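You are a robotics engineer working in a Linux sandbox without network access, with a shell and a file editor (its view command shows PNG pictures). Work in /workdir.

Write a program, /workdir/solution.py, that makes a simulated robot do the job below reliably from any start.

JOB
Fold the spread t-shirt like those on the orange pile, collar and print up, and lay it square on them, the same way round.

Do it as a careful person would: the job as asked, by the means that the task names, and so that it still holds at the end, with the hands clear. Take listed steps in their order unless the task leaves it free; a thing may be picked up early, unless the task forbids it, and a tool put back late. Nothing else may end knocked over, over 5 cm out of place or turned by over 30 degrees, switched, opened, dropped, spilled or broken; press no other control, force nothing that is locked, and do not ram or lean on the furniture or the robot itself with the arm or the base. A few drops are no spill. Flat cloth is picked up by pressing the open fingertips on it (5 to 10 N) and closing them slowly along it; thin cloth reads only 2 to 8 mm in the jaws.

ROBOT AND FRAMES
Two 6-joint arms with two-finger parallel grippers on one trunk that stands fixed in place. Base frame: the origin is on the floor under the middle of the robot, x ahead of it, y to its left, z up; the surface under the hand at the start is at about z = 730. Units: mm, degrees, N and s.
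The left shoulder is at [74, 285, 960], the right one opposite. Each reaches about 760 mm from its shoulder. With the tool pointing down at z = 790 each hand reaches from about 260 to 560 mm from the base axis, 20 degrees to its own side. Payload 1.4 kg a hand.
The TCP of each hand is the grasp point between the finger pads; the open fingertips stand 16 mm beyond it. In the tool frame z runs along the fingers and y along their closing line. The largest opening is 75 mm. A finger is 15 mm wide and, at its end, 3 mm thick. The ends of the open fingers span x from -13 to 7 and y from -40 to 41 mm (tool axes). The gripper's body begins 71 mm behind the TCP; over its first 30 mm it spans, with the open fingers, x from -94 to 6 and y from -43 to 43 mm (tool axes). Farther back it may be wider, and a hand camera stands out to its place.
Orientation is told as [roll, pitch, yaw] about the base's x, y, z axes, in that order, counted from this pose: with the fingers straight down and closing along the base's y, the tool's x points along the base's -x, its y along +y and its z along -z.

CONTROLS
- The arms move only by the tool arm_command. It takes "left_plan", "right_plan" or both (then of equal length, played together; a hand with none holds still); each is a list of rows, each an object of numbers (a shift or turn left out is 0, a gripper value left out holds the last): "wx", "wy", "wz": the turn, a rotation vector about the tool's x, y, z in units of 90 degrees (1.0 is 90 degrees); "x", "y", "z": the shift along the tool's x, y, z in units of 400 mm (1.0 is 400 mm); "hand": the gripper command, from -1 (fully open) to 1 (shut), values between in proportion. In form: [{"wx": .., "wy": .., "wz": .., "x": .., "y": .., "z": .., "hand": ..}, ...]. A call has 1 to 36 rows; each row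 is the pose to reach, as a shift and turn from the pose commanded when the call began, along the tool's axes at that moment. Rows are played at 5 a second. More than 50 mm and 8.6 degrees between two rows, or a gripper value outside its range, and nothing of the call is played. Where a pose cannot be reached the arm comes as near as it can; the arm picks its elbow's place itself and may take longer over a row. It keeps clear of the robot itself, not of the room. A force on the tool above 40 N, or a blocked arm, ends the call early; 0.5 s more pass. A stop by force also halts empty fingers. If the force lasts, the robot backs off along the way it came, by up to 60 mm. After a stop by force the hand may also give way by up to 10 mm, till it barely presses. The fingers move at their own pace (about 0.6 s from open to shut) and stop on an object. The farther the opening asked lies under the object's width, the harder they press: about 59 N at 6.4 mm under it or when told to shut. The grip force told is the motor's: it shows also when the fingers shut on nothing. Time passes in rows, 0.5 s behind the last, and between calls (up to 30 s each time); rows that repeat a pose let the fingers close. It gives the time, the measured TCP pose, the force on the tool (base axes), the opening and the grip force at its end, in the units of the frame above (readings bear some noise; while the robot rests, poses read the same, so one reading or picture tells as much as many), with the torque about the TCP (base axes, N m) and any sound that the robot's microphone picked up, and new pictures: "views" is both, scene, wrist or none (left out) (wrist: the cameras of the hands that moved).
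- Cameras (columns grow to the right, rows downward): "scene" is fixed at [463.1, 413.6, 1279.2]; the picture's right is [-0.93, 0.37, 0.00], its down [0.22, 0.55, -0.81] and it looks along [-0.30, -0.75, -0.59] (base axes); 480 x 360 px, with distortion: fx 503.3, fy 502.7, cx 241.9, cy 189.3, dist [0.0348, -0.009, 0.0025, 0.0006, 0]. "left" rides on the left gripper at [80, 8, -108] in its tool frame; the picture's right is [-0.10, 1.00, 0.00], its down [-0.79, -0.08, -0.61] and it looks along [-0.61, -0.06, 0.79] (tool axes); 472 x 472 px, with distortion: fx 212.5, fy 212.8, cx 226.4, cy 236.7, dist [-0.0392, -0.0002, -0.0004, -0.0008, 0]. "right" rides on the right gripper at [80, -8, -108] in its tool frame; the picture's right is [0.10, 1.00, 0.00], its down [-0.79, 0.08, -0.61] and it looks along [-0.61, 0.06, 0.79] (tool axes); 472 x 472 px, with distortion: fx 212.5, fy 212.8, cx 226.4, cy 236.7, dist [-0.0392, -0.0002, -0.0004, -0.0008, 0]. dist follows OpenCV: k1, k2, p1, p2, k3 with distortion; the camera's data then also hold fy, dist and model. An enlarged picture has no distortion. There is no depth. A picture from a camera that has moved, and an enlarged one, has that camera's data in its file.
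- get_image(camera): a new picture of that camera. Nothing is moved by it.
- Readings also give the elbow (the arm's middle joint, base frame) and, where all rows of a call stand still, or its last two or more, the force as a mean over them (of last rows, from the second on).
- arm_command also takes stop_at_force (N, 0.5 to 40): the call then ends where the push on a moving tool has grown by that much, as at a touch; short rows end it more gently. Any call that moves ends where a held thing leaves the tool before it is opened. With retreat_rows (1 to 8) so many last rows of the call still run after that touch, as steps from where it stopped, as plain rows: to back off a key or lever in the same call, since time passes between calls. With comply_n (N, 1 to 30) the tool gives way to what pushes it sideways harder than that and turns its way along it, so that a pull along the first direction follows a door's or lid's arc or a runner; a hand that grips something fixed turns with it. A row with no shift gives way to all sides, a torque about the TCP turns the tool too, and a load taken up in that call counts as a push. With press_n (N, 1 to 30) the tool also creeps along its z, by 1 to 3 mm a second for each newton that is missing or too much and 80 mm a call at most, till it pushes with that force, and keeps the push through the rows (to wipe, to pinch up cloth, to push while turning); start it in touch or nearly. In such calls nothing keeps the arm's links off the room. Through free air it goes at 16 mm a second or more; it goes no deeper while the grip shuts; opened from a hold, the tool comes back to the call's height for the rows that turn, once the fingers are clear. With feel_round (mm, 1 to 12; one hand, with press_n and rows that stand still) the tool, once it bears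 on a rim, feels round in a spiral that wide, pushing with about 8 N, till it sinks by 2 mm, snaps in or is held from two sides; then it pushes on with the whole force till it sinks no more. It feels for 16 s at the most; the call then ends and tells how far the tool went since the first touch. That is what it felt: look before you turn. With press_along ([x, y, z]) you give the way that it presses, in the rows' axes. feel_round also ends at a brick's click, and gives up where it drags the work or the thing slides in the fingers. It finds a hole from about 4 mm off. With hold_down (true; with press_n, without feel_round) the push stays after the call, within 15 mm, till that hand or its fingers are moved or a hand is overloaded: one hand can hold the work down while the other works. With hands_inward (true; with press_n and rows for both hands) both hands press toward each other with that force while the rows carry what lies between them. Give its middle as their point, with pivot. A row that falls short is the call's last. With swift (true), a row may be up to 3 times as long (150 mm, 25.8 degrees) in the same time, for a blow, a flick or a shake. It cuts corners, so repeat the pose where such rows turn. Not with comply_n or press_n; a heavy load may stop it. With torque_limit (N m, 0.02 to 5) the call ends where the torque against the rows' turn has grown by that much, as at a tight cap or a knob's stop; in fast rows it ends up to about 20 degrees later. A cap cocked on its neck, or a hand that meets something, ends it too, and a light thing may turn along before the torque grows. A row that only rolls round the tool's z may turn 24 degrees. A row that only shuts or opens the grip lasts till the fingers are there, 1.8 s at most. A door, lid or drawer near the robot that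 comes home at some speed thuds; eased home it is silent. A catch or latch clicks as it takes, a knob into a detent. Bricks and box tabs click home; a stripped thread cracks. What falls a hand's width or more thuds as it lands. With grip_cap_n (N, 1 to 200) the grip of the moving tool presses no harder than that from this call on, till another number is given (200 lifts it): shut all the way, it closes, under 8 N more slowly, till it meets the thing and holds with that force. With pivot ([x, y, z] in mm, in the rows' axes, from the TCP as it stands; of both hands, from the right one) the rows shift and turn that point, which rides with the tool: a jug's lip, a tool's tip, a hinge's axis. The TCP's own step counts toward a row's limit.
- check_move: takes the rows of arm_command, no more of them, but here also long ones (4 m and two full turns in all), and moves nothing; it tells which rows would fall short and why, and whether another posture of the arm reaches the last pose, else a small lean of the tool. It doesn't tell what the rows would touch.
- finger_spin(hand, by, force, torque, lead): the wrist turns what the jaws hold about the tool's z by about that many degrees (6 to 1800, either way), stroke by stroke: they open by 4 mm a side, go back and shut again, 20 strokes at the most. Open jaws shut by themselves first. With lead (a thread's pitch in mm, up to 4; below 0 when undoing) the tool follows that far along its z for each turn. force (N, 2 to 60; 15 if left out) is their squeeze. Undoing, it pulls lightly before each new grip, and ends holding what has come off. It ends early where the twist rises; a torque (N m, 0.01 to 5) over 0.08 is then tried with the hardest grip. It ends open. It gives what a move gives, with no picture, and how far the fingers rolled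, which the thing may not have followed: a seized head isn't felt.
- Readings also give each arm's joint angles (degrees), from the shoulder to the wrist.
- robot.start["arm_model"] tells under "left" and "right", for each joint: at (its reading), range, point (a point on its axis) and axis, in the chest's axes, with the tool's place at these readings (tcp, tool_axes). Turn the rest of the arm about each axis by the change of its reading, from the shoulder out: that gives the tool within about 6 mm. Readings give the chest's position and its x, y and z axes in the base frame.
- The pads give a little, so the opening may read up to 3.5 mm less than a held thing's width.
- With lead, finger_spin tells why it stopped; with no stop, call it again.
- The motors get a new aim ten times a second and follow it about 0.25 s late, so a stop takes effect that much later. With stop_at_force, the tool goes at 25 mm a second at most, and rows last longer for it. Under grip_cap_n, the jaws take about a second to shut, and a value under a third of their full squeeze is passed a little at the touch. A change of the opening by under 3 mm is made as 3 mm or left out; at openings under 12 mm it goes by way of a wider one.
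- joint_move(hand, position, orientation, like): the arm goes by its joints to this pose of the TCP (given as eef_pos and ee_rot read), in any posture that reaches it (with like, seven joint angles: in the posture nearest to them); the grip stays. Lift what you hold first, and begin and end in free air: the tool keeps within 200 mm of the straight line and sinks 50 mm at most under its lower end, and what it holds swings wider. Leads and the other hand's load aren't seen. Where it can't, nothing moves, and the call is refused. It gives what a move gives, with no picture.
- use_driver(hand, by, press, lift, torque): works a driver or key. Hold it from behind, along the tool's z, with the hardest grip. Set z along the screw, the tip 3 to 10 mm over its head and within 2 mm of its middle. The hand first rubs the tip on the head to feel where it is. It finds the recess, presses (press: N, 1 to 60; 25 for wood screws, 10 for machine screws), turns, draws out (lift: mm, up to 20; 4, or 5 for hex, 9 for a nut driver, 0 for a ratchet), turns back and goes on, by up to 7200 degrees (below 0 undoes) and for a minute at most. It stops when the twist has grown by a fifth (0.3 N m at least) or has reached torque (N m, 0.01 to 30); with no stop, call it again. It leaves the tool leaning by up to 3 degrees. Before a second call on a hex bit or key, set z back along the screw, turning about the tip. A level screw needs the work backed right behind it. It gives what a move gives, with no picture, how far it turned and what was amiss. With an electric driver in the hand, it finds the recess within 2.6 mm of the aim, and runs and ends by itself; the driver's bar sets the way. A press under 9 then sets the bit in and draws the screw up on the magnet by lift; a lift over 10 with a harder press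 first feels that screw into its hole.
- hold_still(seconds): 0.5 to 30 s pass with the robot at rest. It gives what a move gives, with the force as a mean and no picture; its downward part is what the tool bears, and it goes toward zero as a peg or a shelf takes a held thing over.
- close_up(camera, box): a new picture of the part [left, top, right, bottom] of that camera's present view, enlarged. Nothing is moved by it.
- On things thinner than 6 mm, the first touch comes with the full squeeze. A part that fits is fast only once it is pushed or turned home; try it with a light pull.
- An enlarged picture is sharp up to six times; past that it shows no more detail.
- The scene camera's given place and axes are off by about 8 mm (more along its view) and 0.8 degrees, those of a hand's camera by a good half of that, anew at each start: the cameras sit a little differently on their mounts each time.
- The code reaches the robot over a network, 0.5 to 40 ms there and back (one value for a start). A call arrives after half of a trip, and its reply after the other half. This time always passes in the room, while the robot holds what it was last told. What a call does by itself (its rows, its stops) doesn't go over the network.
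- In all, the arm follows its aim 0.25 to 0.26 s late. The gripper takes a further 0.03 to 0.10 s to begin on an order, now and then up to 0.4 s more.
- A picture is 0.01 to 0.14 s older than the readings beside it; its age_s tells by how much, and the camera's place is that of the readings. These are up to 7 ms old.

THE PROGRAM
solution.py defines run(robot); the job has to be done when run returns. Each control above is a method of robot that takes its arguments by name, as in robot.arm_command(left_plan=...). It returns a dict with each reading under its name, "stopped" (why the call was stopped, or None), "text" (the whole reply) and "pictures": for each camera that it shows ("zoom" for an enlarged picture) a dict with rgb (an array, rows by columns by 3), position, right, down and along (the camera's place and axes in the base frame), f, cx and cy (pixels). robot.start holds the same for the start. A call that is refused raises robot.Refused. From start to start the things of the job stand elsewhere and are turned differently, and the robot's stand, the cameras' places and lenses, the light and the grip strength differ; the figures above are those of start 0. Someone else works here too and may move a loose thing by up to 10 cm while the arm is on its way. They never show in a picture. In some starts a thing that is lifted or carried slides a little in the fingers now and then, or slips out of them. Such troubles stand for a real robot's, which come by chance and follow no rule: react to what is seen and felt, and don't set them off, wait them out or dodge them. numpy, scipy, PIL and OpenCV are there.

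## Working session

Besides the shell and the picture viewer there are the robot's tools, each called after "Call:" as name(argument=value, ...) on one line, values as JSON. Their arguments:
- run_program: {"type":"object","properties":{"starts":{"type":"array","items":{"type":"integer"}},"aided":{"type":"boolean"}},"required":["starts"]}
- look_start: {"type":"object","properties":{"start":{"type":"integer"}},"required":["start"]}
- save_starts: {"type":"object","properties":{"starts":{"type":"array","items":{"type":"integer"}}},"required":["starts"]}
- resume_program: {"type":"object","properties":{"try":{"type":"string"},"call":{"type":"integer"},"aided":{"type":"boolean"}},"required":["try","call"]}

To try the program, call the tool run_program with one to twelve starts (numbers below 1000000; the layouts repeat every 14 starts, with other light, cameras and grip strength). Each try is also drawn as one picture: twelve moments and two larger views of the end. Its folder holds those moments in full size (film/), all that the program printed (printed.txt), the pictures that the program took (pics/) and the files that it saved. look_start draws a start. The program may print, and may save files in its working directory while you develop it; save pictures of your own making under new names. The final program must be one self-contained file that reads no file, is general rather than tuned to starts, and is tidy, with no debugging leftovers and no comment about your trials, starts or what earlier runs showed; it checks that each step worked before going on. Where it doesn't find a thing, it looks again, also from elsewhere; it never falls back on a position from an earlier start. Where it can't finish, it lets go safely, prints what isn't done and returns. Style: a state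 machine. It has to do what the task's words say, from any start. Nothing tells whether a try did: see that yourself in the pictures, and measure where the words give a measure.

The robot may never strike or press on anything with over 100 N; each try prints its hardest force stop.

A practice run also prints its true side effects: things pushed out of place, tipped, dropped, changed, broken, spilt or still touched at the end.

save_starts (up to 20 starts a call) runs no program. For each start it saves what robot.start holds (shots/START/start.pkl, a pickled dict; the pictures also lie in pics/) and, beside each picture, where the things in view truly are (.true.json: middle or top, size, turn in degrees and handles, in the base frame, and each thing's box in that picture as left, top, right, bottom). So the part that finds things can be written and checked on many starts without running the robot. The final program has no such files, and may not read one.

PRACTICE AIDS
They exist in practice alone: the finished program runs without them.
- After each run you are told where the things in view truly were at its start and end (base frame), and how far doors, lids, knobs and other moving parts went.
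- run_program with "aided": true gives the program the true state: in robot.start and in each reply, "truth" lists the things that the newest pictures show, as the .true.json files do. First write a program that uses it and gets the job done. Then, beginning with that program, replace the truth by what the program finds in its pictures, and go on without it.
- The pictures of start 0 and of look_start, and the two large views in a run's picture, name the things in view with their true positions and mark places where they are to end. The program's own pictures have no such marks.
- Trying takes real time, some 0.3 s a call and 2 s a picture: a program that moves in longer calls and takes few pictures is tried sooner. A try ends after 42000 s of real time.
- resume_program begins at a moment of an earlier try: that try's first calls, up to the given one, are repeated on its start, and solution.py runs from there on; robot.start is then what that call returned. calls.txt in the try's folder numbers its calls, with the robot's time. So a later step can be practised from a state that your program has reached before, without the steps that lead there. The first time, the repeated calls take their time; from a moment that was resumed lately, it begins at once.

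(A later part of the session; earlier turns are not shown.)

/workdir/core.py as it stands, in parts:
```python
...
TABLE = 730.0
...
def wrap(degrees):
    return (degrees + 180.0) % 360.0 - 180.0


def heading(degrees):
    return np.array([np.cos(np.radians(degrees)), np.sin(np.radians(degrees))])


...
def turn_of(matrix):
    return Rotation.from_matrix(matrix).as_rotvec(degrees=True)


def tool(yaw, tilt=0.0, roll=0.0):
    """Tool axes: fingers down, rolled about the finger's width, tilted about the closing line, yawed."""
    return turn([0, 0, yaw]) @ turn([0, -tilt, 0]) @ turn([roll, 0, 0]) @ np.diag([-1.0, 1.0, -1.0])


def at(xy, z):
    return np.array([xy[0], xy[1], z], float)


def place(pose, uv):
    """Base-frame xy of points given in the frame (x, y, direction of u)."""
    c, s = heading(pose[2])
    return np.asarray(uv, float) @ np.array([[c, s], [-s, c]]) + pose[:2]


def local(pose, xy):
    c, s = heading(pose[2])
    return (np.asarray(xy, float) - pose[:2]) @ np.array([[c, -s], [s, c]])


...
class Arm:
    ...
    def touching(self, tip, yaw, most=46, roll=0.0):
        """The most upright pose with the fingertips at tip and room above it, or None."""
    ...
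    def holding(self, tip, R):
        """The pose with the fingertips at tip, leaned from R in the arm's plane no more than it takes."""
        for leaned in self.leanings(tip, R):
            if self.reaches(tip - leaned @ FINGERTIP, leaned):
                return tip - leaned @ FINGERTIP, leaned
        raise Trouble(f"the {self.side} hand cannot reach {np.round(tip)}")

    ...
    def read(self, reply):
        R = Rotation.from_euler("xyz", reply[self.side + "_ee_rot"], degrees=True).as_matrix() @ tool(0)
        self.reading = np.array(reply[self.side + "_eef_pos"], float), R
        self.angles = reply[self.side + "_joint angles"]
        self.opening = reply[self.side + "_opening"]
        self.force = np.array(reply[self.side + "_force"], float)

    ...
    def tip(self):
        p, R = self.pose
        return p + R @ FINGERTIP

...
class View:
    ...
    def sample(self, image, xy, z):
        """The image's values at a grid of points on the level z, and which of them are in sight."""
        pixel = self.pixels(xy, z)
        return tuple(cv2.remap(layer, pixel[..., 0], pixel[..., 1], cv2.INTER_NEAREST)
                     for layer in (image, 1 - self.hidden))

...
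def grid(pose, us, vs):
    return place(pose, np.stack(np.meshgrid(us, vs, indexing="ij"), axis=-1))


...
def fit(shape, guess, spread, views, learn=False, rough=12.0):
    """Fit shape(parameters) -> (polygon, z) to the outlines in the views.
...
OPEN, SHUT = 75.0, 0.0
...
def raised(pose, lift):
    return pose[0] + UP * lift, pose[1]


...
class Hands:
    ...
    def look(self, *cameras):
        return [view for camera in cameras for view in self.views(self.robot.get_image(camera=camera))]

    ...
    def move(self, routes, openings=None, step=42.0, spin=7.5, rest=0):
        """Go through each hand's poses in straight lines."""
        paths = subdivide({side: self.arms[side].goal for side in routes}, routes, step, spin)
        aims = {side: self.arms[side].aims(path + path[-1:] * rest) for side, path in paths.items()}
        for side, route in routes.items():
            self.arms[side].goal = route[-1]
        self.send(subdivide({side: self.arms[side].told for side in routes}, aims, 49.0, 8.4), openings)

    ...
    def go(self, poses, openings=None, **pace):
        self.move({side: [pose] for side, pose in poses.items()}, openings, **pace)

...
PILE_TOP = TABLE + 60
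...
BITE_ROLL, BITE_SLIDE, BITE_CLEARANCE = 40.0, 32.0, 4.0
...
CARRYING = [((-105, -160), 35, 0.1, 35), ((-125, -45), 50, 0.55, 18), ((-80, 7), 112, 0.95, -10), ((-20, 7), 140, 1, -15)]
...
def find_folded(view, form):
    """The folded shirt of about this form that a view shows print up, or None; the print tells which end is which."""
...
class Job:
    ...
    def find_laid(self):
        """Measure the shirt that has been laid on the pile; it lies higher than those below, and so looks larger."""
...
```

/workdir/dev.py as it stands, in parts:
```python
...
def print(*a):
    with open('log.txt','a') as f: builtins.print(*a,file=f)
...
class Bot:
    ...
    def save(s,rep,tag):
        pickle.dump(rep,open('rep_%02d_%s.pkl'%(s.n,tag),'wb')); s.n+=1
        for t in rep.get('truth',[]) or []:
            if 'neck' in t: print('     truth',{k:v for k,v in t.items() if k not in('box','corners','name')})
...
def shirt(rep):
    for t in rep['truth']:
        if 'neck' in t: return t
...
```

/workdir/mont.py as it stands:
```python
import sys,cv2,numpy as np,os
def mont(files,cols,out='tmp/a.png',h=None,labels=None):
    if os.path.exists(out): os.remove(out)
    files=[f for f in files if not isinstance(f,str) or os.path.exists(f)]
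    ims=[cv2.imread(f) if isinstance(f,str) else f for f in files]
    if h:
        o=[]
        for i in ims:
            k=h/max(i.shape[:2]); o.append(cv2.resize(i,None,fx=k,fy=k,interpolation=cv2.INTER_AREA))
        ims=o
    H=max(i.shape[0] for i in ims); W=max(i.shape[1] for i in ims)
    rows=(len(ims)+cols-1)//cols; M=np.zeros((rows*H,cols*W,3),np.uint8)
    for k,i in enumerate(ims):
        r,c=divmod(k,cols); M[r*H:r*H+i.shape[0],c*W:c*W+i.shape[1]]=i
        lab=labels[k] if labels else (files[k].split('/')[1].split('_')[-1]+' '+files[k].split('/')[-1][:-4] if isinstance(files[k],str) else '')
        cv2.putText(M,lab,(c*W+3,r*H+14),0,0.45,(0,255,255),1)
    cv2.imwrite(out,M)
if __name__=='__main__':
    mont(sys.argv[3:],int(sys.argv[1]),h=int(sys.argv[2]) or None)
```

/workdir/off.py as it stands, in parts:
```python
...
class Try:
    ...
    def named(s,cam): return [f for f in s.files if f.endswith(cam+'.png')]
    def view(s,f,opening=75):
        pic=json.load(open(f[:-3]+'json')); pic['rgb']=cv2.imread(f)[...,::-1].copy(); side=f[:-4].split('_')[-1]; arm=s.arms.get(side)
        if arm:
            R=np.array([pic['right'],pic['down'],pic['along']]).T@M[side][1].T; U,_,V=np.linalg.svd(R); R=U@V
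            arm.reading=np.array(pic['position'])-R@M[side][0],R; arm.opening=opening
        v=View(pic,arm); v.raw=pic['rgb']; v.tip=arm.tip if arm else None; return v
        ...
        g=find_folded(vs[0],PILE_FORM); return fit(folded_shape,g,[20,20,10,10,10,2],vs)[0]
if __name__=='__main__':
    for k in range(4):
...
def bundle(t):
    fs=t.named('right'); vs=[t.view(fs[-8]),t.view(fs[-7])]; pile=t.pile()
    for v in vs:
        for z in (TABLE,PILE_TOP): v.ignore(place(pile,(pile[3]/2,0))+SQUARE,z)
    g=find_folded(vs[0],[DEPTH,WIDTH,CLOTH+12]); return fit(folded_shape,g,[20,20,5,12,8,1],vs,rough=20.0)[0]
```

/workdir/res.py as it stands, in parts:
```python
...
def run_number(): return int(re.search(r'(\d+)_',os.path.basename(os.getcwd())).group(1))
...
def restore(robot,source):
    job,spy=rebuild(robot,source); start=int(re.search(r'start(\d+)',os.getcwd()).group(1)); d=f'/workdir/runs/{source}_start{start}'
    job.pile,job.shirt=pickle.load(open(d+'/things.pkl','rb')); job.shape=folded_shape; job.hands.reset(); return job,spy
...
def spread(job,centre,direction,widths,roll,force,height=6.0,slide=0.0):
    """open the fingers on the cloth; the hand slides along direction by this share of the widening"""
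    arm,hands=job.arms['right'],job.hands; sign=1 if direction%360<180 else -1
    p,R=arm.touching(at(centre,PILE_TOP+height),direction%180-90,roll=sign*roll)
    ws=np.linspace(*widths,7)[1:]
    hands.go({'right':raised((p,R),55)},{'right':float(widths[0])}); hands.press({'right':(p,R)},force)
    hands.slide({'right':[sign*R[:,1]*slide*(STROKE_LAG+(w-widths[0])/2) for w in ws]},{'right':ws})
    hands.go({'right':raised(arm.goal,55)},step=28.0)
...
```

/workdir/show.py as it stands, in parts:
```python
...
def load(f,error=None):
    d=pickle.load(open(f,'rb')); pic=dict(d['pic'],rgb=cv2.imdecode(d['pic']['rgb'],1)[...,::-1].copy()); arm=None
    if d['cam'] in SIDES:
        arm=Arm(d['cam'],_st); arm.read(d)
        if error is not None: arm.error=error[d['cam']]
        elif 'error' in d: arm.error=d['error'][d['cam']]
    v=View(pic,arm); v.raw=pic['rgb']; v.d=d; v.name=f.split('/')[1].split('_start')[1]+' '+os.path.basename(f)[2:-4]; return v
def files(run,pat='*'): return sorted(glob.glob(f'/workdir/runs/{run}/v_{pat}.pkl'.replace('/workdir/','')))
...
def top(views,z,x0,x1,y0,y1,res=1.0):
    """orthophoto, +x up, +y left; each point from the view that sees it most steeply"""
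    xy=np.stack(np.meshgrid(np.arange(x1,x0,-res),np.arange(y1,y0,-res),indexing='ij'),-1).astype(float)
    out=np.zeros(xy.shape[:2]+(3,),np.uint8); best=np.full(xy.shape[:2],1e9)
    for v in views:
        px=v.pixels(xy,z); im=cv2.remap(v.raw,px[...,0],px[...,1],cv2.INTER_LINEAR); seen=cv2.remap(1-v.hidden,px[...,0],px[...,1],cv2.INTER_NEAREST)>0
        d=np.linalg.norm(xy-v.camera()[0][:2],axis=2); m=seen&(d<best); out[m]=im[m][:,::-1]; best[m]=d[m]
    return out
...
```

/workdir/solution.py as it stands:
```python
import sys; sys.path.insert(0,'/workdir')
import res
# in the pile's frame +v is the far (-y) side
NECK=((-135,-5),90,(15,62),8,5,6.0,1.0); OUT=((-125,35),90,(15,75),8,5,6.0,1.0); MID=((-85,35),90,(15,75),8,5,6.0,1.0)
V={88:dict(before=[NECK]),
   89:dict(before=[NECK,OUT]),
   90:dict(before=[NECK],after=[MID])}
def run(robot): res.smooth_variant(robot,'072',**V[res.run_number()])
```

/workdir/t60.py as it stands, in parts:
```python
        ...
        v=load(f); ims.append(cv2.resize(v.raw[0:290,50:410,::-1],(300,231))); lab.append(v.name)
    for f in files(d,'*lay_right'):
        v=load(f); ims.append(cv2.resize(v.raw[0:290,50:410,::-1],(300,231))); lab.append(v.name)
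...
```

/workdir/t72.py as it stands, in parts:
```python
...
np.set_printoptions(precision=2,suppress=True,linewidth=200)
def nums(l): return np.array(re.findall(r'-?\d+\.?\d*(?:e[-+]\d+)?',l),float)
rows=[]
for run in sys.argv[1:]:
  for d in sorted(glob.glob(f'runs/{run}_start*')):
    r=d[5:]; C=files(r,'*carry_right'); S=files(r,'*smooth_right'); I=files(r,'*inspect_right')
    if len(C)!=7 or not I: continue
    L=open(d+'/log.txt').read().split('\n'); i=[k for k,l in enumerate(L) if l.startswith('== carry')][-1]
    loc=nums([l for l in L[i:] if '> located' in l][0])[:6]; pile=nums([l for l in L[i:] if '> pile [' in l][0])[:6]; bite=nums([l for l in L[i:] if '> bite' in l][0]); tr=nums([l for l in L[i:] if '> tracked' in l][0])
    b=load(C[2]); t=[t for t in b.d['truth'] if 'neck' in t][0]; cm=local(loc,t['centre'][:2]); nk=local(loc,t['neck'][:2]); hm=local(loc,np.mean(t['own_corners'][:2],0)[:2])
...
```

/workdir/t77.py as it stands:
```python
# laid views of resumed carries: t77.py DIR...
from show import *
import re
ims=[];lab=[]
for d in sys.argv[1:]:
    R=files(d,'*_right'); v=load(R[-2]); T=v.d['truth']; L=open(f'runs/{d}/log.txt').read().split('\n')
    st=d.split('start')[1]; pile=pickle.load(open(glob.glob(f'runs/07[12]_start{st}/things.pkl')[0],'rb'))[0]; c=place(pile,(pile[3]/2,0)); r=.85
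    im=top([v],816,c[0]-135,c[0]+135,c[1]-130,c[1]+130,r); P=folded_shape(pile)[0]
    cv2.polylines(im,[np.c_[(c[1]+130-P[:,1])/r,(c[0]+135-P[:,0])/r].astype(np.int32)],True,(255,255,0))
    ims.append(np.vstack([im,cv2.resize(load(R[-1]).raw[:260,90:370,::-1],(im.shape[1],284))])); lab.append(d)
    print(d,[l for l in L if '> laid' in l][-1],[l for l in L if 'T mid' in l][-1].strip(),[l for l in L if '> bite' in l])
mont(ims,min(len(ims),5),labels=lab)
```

```bash
cd /workdir; cat > t78.py <<'E'
# final skew against the geometry of the carry (clean runs)
import sys
from off import *
from t69 import measure
rows=[]
for run,starts in (('048',range(136,148)),('049',range(148,160)),('071',range(172,184)),('072',range(184,196))):
    for st in starts:
        try:
            t=Try(run,st); fs=t.named('right')
            if run in('048','049') and False: continue
            pile=t.pile(); shirt=bundle(t); vs=[t.view(fs[-4]),t.view(fs[-3])]
            g=find_folded(vs[0],pile[3:]+(0,0,30)); laid=fit(folded_shape,g,[20,20,8,15,15,1],vs,rough=20.0)[0]
        except Exception as e: print(run,st,repr(e)); continue
        arm=t.arms['right']; yaw=shirt[2]+90; spin=wrap(pile[2]-shirt[2])-2
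        across=tool(yaw,0,BITE_ROLL)[:,1]*OPEN/2; R0=arm.touching(at(place(shirt,(shirt[3]+15,0)),TABLE+1)+across,yaw,roll=BITE_ROLL)[1]; fold=R0.T@at(heading(yaw),0)
        banks=[np.degrees(np.arcsin((arm.holding(at(place(pile,uv),TABLE+z),tool(yaw+spin*share,0,roll))[1]@fold)[2])) for uv,z,share,roll in CARRYING]
        rows.append([int(run),st,pile[0],pile[1],shirt[0],shirt[2],shirt[3],shirt[4],banks[0],banks[2],wrap(laid[2]-pile[2])+(2 if run<'071' else 0),local(pile,place(laid,(laid[3]/2,0)))[1],laid[4]-shirt[4]])
        print(np.array(rows[-1]))
X=np.array(rows); np.save('tmp/t78.npy',X); K='run st px py bx bang blen bwid bank0 bank2 skew side dwid'.split()
np.set_printoptions(precision=2); print(K); print(X.mean(0)); print(X.std(0))
for y in (10,11,12): print(K[y],np.array([np.corrcoef(X[:,i],X[:,y])[0,1] for i in range(len(K))]))
E
time python t78.py
```

```text
048 136 error("OpenCV(4.12.0) :-1: error: (-5:Bad argument) in function 'filter2D'\n> Overload resolution failed:\n>  - src is not a numpy array, neither a scalar\n>  - Expected Ptr<cv::UMat> for argument 'src'\n")
048 137 error("OpenCV(4.12.0) :-1: error: (-5:Bad argument) in function 'filter2D'\n> Overload resolution failed:\n>  - src is not a numpy array, neither a scalar\n>  - Expected Ptr<cv::UMat> for argument 'src'\n")
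048 138 error("OpenCV(4.12.0) :-1: error: (-5:Bad argument) in function 'filter2D'\n> Overload resolution failed:\n>  - src is not a numpy array, neither a scalar\n>  - Expected Ptr<cv::UMat> for argument 'src'\n")
048 139 error("OpenCV(4.12.0) :-1: error: (-5:Bad argument) in function 'filter2D'\n> Overload resolution failed:\n>  - src is not a numpy array, neither a scalar\n>  - Expected Ptr<cv::UMat> for argument 'src'\n")
048 140 error("OpenCV(4.12.0) :-1: error: (-5:Bad argument) in function 'filter2D'\n> Overload resolution failed:\n>  - src is not a numpy array, neither a scalar\n>  - Expected Ptr<cv::UMat> for argument 'src'\n")
048 141 error("OpenCV(4.12.0) :-1: error: (-5:Bad argument) in function 'filter2D'\n> Overload resolution failed:\n>  - src is not a numpy array, neither a scalar\n>  - Expected Ptr<cv::UMat> for argument 'src'\n")
048 142 error("OpenCV(4.12.0) :-1: error: (-5:Bad argument) in function 'filter2D'\n> Overload resolution failed:\n>  - src is not a numpy array, neither a scalar\n>  - Expected Ptr<cv::UMat> for argument 'src'\n")
048 143 error("OpenCV(4.12.0) :-1: error: (-5:Bad argument) in function 'filter2D'\n> Overload resolution failed:\n>  - src is not a numpy array, neither a scalar\n>  - Expected Ptr<cv::UMat> for argument 'src'\n")
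048 144 error("OpenCV(4.12.0) :-1: error: (-5:Bad argument) in function 'filter2D'\n> Overload resolution failed:\n>  - src is not a numpy array, neither a scalar\n>  - Expected Ptr<cv::UMat> for argument 'src'\n")
048 145 error("OpenCV(4.12.0) :-1: error: (-5:Bad argument) in function 'filter2D'\n> Overload resolution failed:\n>  - src is not a numpy array, neither a scalar\n>  - Expected Ptr<cv::UMat> for argument 'src'\n")
048 146 error("OpenCV(4.12.0) :-1: error: (-5:Bad argument) in function 'filter2D'\n> Overload resolution failed:\n>  - src is not a numpy array, neither a scalar\n>  - Expected Ptr<cv::UMat> for argument 'src'\n")
048 147 error("OpenCV(4.12.0) :-1: error: (-5:Bad argument) in function 'filter2D'\n> Overload resolution failed:\n>  - src is not a numpy array, neither a scalar\n>  - Expected Ptr<cv::UMat> for argument 'src'\n")
[  49.  148.  456. -424.  430.  -70.  190.  182.   11.   -2.    2.  -10.  -12.]
[  49.  149.  406. -467.  455.  -77.  193.  178.   -2.    1.    3.   -4.   -7.]
[  49.  150.  467. -513.  490.  -88.  192.  186.   14.   10.    3.   -7.   -9.]
[  49.  151.  454. -368.  480.  -90.  188.  187.    0.    2.   -1.    4.   -9.]
[  49.  152.  402. -426.  486.  -89.  191.  182.    0.    1.    1.    3.   -9.]
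[  49.  153.  412. -463.  483.  -87.  190.  190.   -0.    3.   -1.   -8.   -9.]
[  49.  154.  401. -531.  456.  -85.  191.  181.    2.    6.    4.   -3.  -11.]
[  49.  155.  505. -377.  485.  -81.  191.  185.   17.    0.    2.   -6.   -5.]
[  49.  156.  400. -326.  456.  -79.  175.  176.    0.   -0.    1.    4.   -8.]Traceback (most recent call last):
  File "/workdir/t78.py", line 15, in <module>
    across=tool(yaw,0,BITE_ROLL)[:,1]*OPEN/2; R0=arm.touching(at(place(shirt,(shirt[3]+15,0)),TABLE+1)+across,yaw,roll=BITE_ROLL)[1]; fold=R0.T@at(heading(yaw),0)
                                                 ~~~~~~~~~~~~~~~~~~~~~~~~~~~~~~~~~~~~~~~~~~~~~~~~~~~~~~~~~~~~~~~~~~~~~~~~~~~~~~~~^^^
TypeError: 'NoneType' object is not subscriptable

real	0m9.685s
user	0m11.020s
sys	0m0.116s
```

```bash
cd /workdir; python - <<'E'
s=open('t78.py').read()
s=s.replace("(('048',range(136,148)),","(").replace("        arm=t.arms['right']","        if abs(wrap(shirt[2]+90))>40: continue\n        arm=t.arms['right']").replace("        print(np.array(rows[-1]))\n","")
s=s.replace("np.set_printoptions(precision=2)","np.set_printoptions(precision=0); print(X[np.argsort(X[:,2])]); np.set_printoptions(precision=2)")
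open('t78.py','w').write(s)
E
time python t78.py
```

```text
[[  71.  172.  392. -487.  450.  -79.  191.  177.   -0.    2.   -2.   -8.   -4.]
 [  49.  158.  392. -481.  460.  -80.  191.  186.    0.    2.   -1.    2.  -11.]
 [  72.  186.  397. -484.  420.  -88.  193.  163.    0.    3.   -3.   -2.   -4.]
 [  72.  184.  399. -326.  476.  -86.  188.  177.    0.   -0.    1.   -2.  -11.]
 [  49.  156.  400. -326.  456.  -79.  175.  176.    0.   -0.    1.    4.   -8.]
 [  72.  194.  400. -423.  461.  -75.  174.  185.   -5.   -5.    5.   -6.   -8.]
 [  71.  180.  400. -423.  466.  -86.  185.  176.    0.    1.   -0.   -2.   -6.]
 [  71.  182.  401. -530.  443.  -76.  184.  185.    8.    6.    2.   -7.  -10.]
 [  49.  154.  401. -531.  456.  -85.  191.  181.    2.    6.    4.   -3.  -11.]
 [  49.  152.  402. -426.  486.  -89.  191.  182.    0.    1.    1.    3.   -9.]
 [  71.  177.  405. -463.  443.  -80.  188.  189.    0.    3.   -3.   -6.   -9.]
 [  49.  149.  406. -467.  455.  -77.  193.  178.   -2.    1.    3.   -4.   -7.]
 [  72.  195.  406. -465.  468.  -87.  187.  181.   -0.    3.    2.   -1.  -10.]
 [  72.  191.  407. -466.  450.  -82.  190.  183.    0.    3.   -3.    0.   -9.]
 [  71.  181.  409. -464.  478.  -87.  190.  161.   -0.    3.    2.    1.   -7.]
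 [  72.  189.  412. -367.  473.  -86.  188.  187.   -0.    0.    2.    4.  -10.]
 [  49.  153.  412. -463.  483.  -87.  190.  190.   -0.    3.   -1.   -8.   -9.]
 [  71.  175.  416. -363.  486.  -89.  184.  180.   -0.    0.    3.   -1.  -11.]
 [  72.  193.  448. -373.  493.  -88.  194.  190.    0.    2.   -1.   -1.  -15.]
 [  71.  176.  454. -426.  464.  -86.  198.  177.    6.    4.   -4.   -1.  -15.]
 [  49.  151.  454. -368.  480.  -90.  188.  187.    0.    2.   -1.    4.   -9.]
 [  49.  148.  456. -424.  430.  -70.  190.  182.   11.   -2.    2.  -10.  -12.]
 [  72.  190.  459. -424.  475.  -84.  189.  181.    8.    4.   -0.   -6.   -8.]
 [  72.  192.  465. -513.  467.  -85.  191.  180.   16.   10.    7.   -8.  -10.]
 [  49.  150.  467. -513.  490.  -88.  192.  186.   14.   10.    3.   -7.   -9.]
 [  72.  188.  493. -327.  442.  -73.  193.  184.   17.   -2.    1.   -4.   -6.]
 [  72.  185.  494. -339.  421.  -84.  184.  176.   13.    2.   -7.    7.   -7.]
 [  71.  174.  495. -326.  461.  -80.  188.  176.   15.    2.   -2.   -3.   -8.]
 [  72.  187.  503. -380.  467.  -80.  192.  189.   20.    4.   -2.   -4.   -9.]
 [  71.  183.  504. -373.  476.  -82.  184.  188.   20.    4.    1.   -4.   -8.]
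 [  49.  155.  505. -377.  485.  -81.  191.  185.   17.    0.    2.   -6.   -5.]
 [  49.  159.  505. -384.  446.  -79.  187.  178.   22.    4.    2.   -5.   -6.]
 [  71.  173.  507. -383.  478.  -83.  190.  170.   20.    4.   -2.   -6.   -5.]]
['run', 'st', 'px', 'py', 'bx', 'bang', 'blen', 'bwid', 'bank0', 'bank2', 'skew', 'side', 'dwid']
[  64.03  173.7   438.44 -420.71  463.21  -82.73  188.59  180.66    6.09    2.38    0.25   -2.77   -8.74]
[10.64 15.73 41.61 62.07 18.76  4.89  4.68  6.82  8.06  3.02  2.74  4.14  2.65]
skew [-0.27 -0.15 -0.13 -0.24  0.29  0.14 -0.24  0.13 -0.01  0.07  1.   -0.33 -0.06]
side [ 0.02  0.07 -0.19  0.38  0.03 -0.42 -0.17 -0.19 -0.35 -0.24 -0.33  1.   -0.07]
dwid [-0.02 -0.06  0.15  0.08 -0.25  0.17 -0.21 -0.42  0.22 -0.12 -0.06 -0.07  1.  ]
real	0m24.982s
user	0m26.365s
sys	0m0.447s
```

```bash
cd /workdir
cat >> res.py <<'E'
def pat(job,u,sign,stop,height,opening=75.0,start=45.0):
    """push the side at sign*v in to stop mm outside the pile's edge"""
    arm,hands=job.arms['right'],job.hands; pile=job.pile
    def pose(v,z): return arm.touching(at(place(pile,(u,sign*(pile[4]/2+v+9))),PILE_TOP+z),wrap(pile[2]+90))
    a,b=pose(start,height),pose(stop,height); W.log('pat',a[0],b[0],turn_of(a[1]@tool(0).T))
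    hands.go({'right':raised(a,70)},{'right':opening}); hands.go({'right':a},step=25.0); hands.look('right')
    hands.go({'right':b},step=8.0); hands.look('right')
    hands.move({'right':[pose(stop+20,height),pose(stop+25,height+70)]},step=25.0)
def pat_variant(robot,source,pats,neck=True):
    job,spy=restore(robot,source); W.log('variant',pats); spy.state='smooth'; laid=job.find_laid()
    if neck: spread(job,place(job.pile,(local(job.pile,place(laid,(laid[3],0)))[0]-135,-5)),job.pile[2]+90,(15,62),8,5,6.0,1.0)
    for p in pats: pat(job,*p)
    spy.state='laid'; job.find_laid()
E
cat > tmp/sol_res.py <<'E'
import sys; sys.path.insert(0,'/workdir')
import res
V={91:dict(pats=[(70,-1,4,-3)]),92:dict(pats=[(50,-1,4,-3,40.0)],neck=False)}
def run(robot): res.pat_variant(robot,'072',**V[res.run_number()])
E
cp tmp/sol_res.py solution.py
```

```text
(no output)
```

Call:
resume_program(try="082_start192", call=121, aided=true)

```text
start 192: the program ran to its end; ended at 181 s after 24 calls; force stops 0; side effects: none; picture: runs/091_start192/film.png
truly, at the start (base frame, mm): orange t-shirt middle [481.0, -89.0, 732.0], its own corners (two of the hem, then the upper outer ends) [[695.0, -227.0, 732.0], [677.0, 73.0, 732.0], [366.0, 134.0, 733.0], [394.0, -325.0, 733.0]], the middle of its top edge [301.0, -100.0, 732.0], 100% lying open; folded orange t-shirt middle [362.0, -521.0, 781.0], turned -90.0 degrees; folded orange t-shirt middle [368.0, -523.0, 760.0], turned -89.0 degrees; folded orange t-shirt middle [362.0, -518.0, 740.0], turned -91.0 degrees
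truly, at the end (base frame, mm): orange t-shirt middle [359.0, -518.0, 803.0], its own corners (two of the hem, then the upper outer ends) [[440.0, -495.0, 801.0], [447.0, -534.0, 798.0], [401.0, -477.0, 806.0], [400.0, -511.0, 796.0]], the middle of its top edge [445.0, -516.0, 798.0], 27% lying open; folded orange t-shirt middle [362.0, -521.0, 781.0], turned -90.0 degrees; folded orange t-shirt middle [368.0, -523.0, 760.0], turned -89.0 degrees; folded orange t-shirt middle [362.0, -518.0, 740.0], turned -91.0 degrees
```

Call:
resume_program(try="082_start192", call=121, aided=true)

```text
start 192: the program ran to its end; ended at 170 s after 16 calls; force stops 0; side effects: none; picture: runs/092_start192/film.png
truly, at the start (base frame, mm): orange t-shirt middle [481.0, -89.0, 732.0], its own corners (two of the hem, then the upper outer ends) [[695.0, -227.0, 732.0], [677.0, 73.0, 732.0], [366.0, 134.0, 733.0], [394.0, -325.0, 733.0]], the middle of its top edge [301.0, -100.0, 732.0], 100% lying open; folded orange t-shirt middle [362.0, -521.0, 781.0], turned -90.0 degrees; folded orange t-shirt middle [368.0, -523.0, 760.0], turned -89.0 degrees; folded orange t-shirt middle [362.0, -518.0, 740.0], turned -91.0 degrees
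truly, at the end (base frame, mm): orange t-shirt middle [359.0, -518.0, 803.0], its own corners (two of the hem, then the upper outer ends) [[440.0, -499.0, 800.0], [445.0, -534.0, 799.0], [402.0, -479.0, 805.0], [400.0, -516.0, 796.0]], the middle of its top edge [445.0, -518.0, 806.0], 27% lying open; folded orange t-shirt middle [362.0, -521.0, 781.0], turned -90.0 degrees; folded orange t-shirt middle [368.0, -523.0, 760.0], turned -89.0 degrees; folded orange t-shirt middle [362.0, -518.0, 740.0], turned -91.0 degrees
```

```bash
cd /workdir; python t77.py 082_start192 086_start192 091_start192 092_start192; tail -22 runs/091_start192/log.txt | cut -c1-150; python - <<'E'
from show import *
a=cv2.imread('tmp/a.png'); ims=[]
for d in ('091','092'): ims+=[cv2.resize(load(f).raw[40:300,60:400,::-1],(306,234)) for f in files(d+'_start192','*smooth_right')[2:4]]
b=np.hstack(ims); cv2.imwrite('tmp/a.png',np.vstack([a,cv2.resize(b,(a.shape[1],234))]))
E
```

```text
082_start192   > laid [-2.5 24.4  8.7 -1.8  5.2 30.3] 35.49 1.0 T mid [ 359 -517  803] top 833 neck [ 446 -517  805] hem [ 439 -497  445 -534] slv [ 402 -478  400 -515] ['  > bite 18.43 1.53']
086_start192   > laid [-1.2 23.9  7.7 -1.4  7.2 30.4] 37.54 0.99 T mid [ 360 -517  803] top 832 neck [ 445 -517  798] hem [ 440 -494  447 -534] slv [ 403 -475  401 -510] []
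091_start192   > laid [-2.5 19.6  8.2 -2.2 -0.2 30.1] 29.36 0.99 T mid [ 359 -518  803] top 832 neck [ 445 -516  798] hem [ 440 -495  447 -534] slv [ 401 -477  400 -511] []
092_start192   > laid [-0.7 18.1  6.7 -1.6 -0.1 30.2] 30.29 1.0 T mid [ 359 -518  803] top 833 neck [ 445 -518  806] hem [ 440 -499  445 -534] slv [ 402 -479  400 -516] []
  #5 t158.4 r5 r tip[386,-538,928] err[-3,1,0] told[4,-3,-5] F[-5,4,-2] op 74.9/0 
  > laid [-2.6 24.3  8.6 -1.9  5.1 30.3] 35.34 1.0
  #7 t160.7 r7 r tip[411,-508,851] err[-2,1,0] told[1,-2,-4] F[2,-1,1] op 14.8/0 
  #8 t161.8 r11 r tip[411,-511,820] err[-1,-1,-1] told[-2,1,-10] F[0,0,2] op 14.8/0 
  #9 t162.5 r18 r tip[411,-511,809] err[-1,-2,1] told[-2,3,-12] F[0,0,1] op 14.8/0 
  #10 t163.6 r34 r tip[410,-511,804] err[-2,-1,8] told[-6,7,-27] F[-2,1,8] op 14.4/0 
  #11 t164.3 r45 r tip[410,-511,804] err[-2,-2,8] told[-4,6,-23] F[0,0,9] op 14.8/0 
  #12 t165.0 r55 r tip[411,-511,804] err[-2,-2,8] told[-2,4,-18] F[-1,1,7] op 14.8/0 
  #13 t166.8 r83 r tip[411,-533,809] err[-2,4,9] told[-2,-2,-19] F[-4,3,6] op 62.3/0 
      T mid [ 360 -518  802] top 831 neck [ 445 -517  806] hem [ 440 -495  447 -535] slv [ 402 -477  401 -511]
  #14 t167.7 r96 r tip[417,-539,849] err[4,-2,-6] told[-2,1,16] F[0,0,0] op 62.3/0 
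      T mid [ 360 -517  803] top 832 neck [ 445 -518  798] hem [ 440 -495  447 -535] slv [ 403 -476  401 -511]
pat [ 391.9 -375.3  803. ] [ 392.9 -416.3  803. ] [  0.    0.  -88.6]
  #15 t170.8 r101 r tip[390,-380,855] err[-2,-1,-2] told[5,5,5] F[3,-3,0] op 74.9/0 
  #16 t171.9 r104 r tip[385,-376,785] err[-7,2,-2] told[4,3,-7] F[0,-1,1] op 74.9/0 
  #18 t173.6 r122 r tip[393,-415,788] err[0,4,1] told[-2,-4,-4] F[-3,3,2] op 74.9/0 
      T mid [ 359 -521  803] top 835 neck [ 445 -519  798] hem [ 440 -495  447 -535] slv [ 400 -479  400 -512]
  #20 t175.0 r135 r tip[396,-396,854] err[4,-2,-3] told[0,4,13] F[-1,0,-2] op 74.9/0 
      T mid [ 359 -518  803] top 832 neck [ 445 -516  798] hem [ 440 -495  447 -534] slv [ 401 -477  400 -511]
  #21 t178.3 r139 r tip[368,-498,994] err[0,1,-2] told[-1,-1,11] F[-1,2,-2] op 74.9/0 
  #23 t180.6 r141 r tip[386,-537,926] err[-3,2,-2] told[5,-3,-3] F[-4,4,-1] op 74.9/0 
  > laid [-2.5 19.6  8.2 -2.2 -0.2 30.1] 29.36 0.99
```

View /workdir/tmp/a.png

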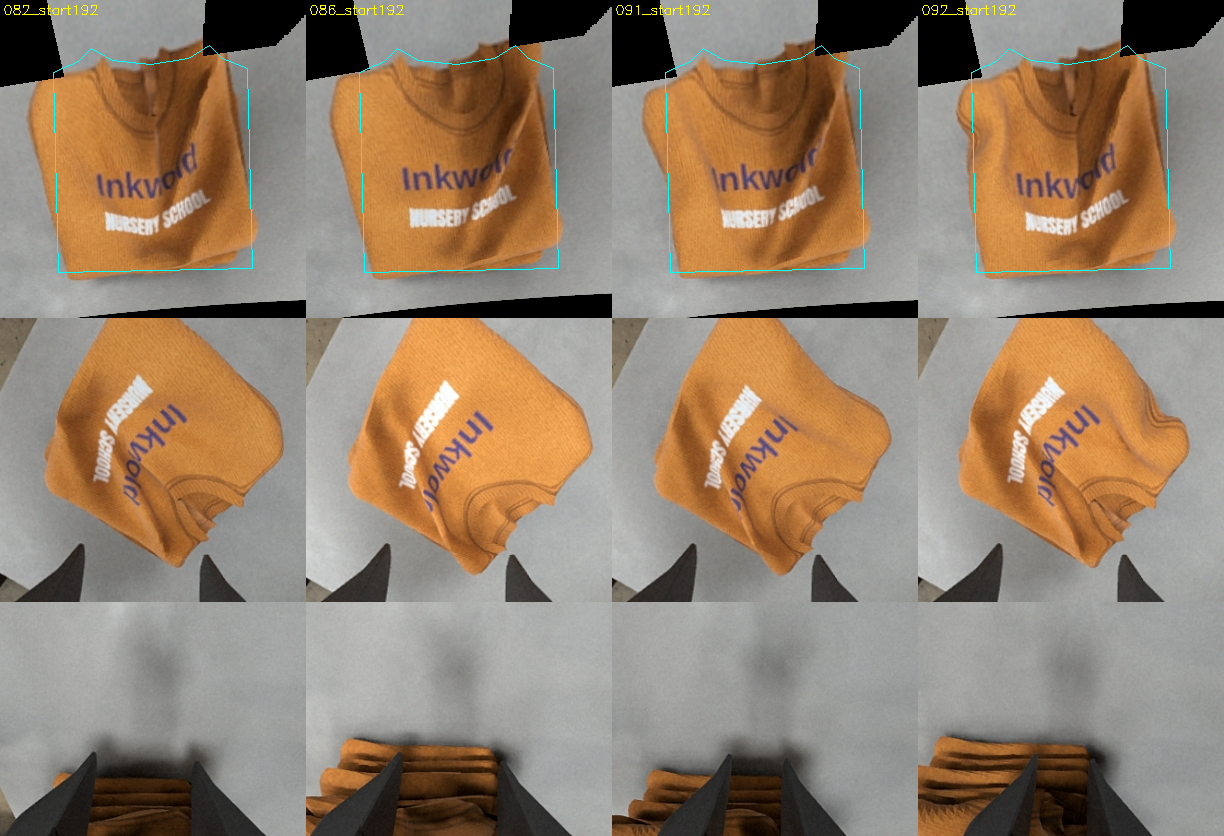

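```bash
cd /workdir; cat > t79.py <<'E'
# near shoulder before laying against the final outline
import sys
from off import *
from show import load,files,top
from mont import mont
def profile(v,pile,z,us):
    vs=np.arange(-160,160,1.); xy=grid(pile[:3],us,vs); c,seen=v.sample(v.cloth,xy,z); c=c*seen
    lo=np.array([vs[r>0].min() if r.any() else np.nan for r in c]); hi=np.array([vs[r>0].max() if r.any() else np.nan for r in c]); return lo,hi
def cases():
    for run,starts in (('049',range(148,160)),('071',range(172,184)),('072',range(184,196))):
        for st in starts:
            t=Try(run,st); fs=t.named('right')
            try: pile=t.pile()
            except Exception: continue
            yield f'{run} {st}',pile,t.view(fs[-5],4),t.view(fs[-4]),t.view(fs[-2])
    import re
    for run in ('066','067','068','069','070'):
        for d in sorted(glob.glob(f'runs/{run}_start*')):
            r=d[5:]; Y=files(r,'*lay_right'); S=files(r,'*smooth_right'); I=files(r,'*inspect_right')
            if len(Y)!=2 or len(I)!=2: continue
            l=[l for l in open(d+'/log.txt') if '> pile [' in l][-1]; pile=np.array(re.findall(r'-?\d+\.?\d*',l),float)[:6]
            v=load(Y[0]); v.tip=v.arm.tip; yield r.replace('_start',' '),pile,v,load(S[0]),load(I[0])
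if __name__=='__main__':
    rows=[];ims=[];lab=[]
    for name,pile,h,a,b in cases():
        us=np.arange(-170,-20,2.); lo,hi=profile(h,pile,742,us); tip=local(pile,h.tip[:2]); end=us[~np.isnan(lo)].min()
        near=np.nanmin(lo[us<end+70]); 
        l,hh=profile(b,pile,812,np.arange(20,170,2.)); f=[l[:30].min() if not np.isnan(l[:30]).all() else np.nan,np.nanmax(hh[:30]),np.nanmin(l[-25:]),np.nanmax(hh[-25:])]; f[0]=np.nanmin(l[:30])
        rows.append([near,end,tip[1],*f,(f[0]+f[1])/2,(f[2]+f[3])/2]); lab.append(name+' %.0f>%.0f'%(near,f[0]))
        c=place(pile,(-70,0)); im=top([h],742,c[0]-130,c[0]+130,c[1]-60,c[1]+170,1.25); ims.append(im)
    X=np.array(rows); K='near end tipv Fnear Ffar Gnear Gfar Fmid Gmid'.split(); pickle.dump((K,X,lab),open('tmp/t79.pkl','wb'))
    np.set_printoptions(precision=2); print(K,len(X)); print(X.mean(0)); print(X.std(0))
    for y in range(3,9): print(K[y],np.array([np.corrcoef(X[:,i],X[:,y])[0,1] for i in range(len(K))]))
    o=np.argsort(X[:,7]); pick=list(o[:8])+list(o[len(o)//2-4:len(o)//2+4])+list(o[-8:]); mont([ims[i] for i in pick],8,labels=[lab[i] for i in pick])
E
time python t79.py
```

```text
['near', 'end', 'tipv', 'Fnear', 'Ffar', 'Gnear', 'Gfar', 'Fmid', 'Gmid'] 96
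[-95.04 -98.4    6.33 -96.21  91.31 -93.15  88.01  -2.45  -2.57]
[ 7.23 11.4   1.11  6.93  7.12  5.56  4.73  5.97  4.3 ]
Fnear [0.52 0.38 0.16 1.   0.44 0.79 0.32 0.85 0.69]
Ffar [ 0.16  0.03 -0.07  0.44  1.    0.31  0.53  0.85  0.5 ]
Gnear [0.31 0.26 0.16 0.79 0.31 1.   0.39 0.64 0.86]
Gfar [-0.17  0.    0.17  0.32  0.53  0.39  1.    0.5   0.8 ]
Fmid [0.39 0.24 0.05 0.85 0.85 0.64 0.5  1.   0.69]
Gmid [0.1  0.17 0.2  0.69 0.5  0.86 0.8  0.69 1.  ]
real	0m7.912s
user	0m7.567s
sys	0m0.193s
```

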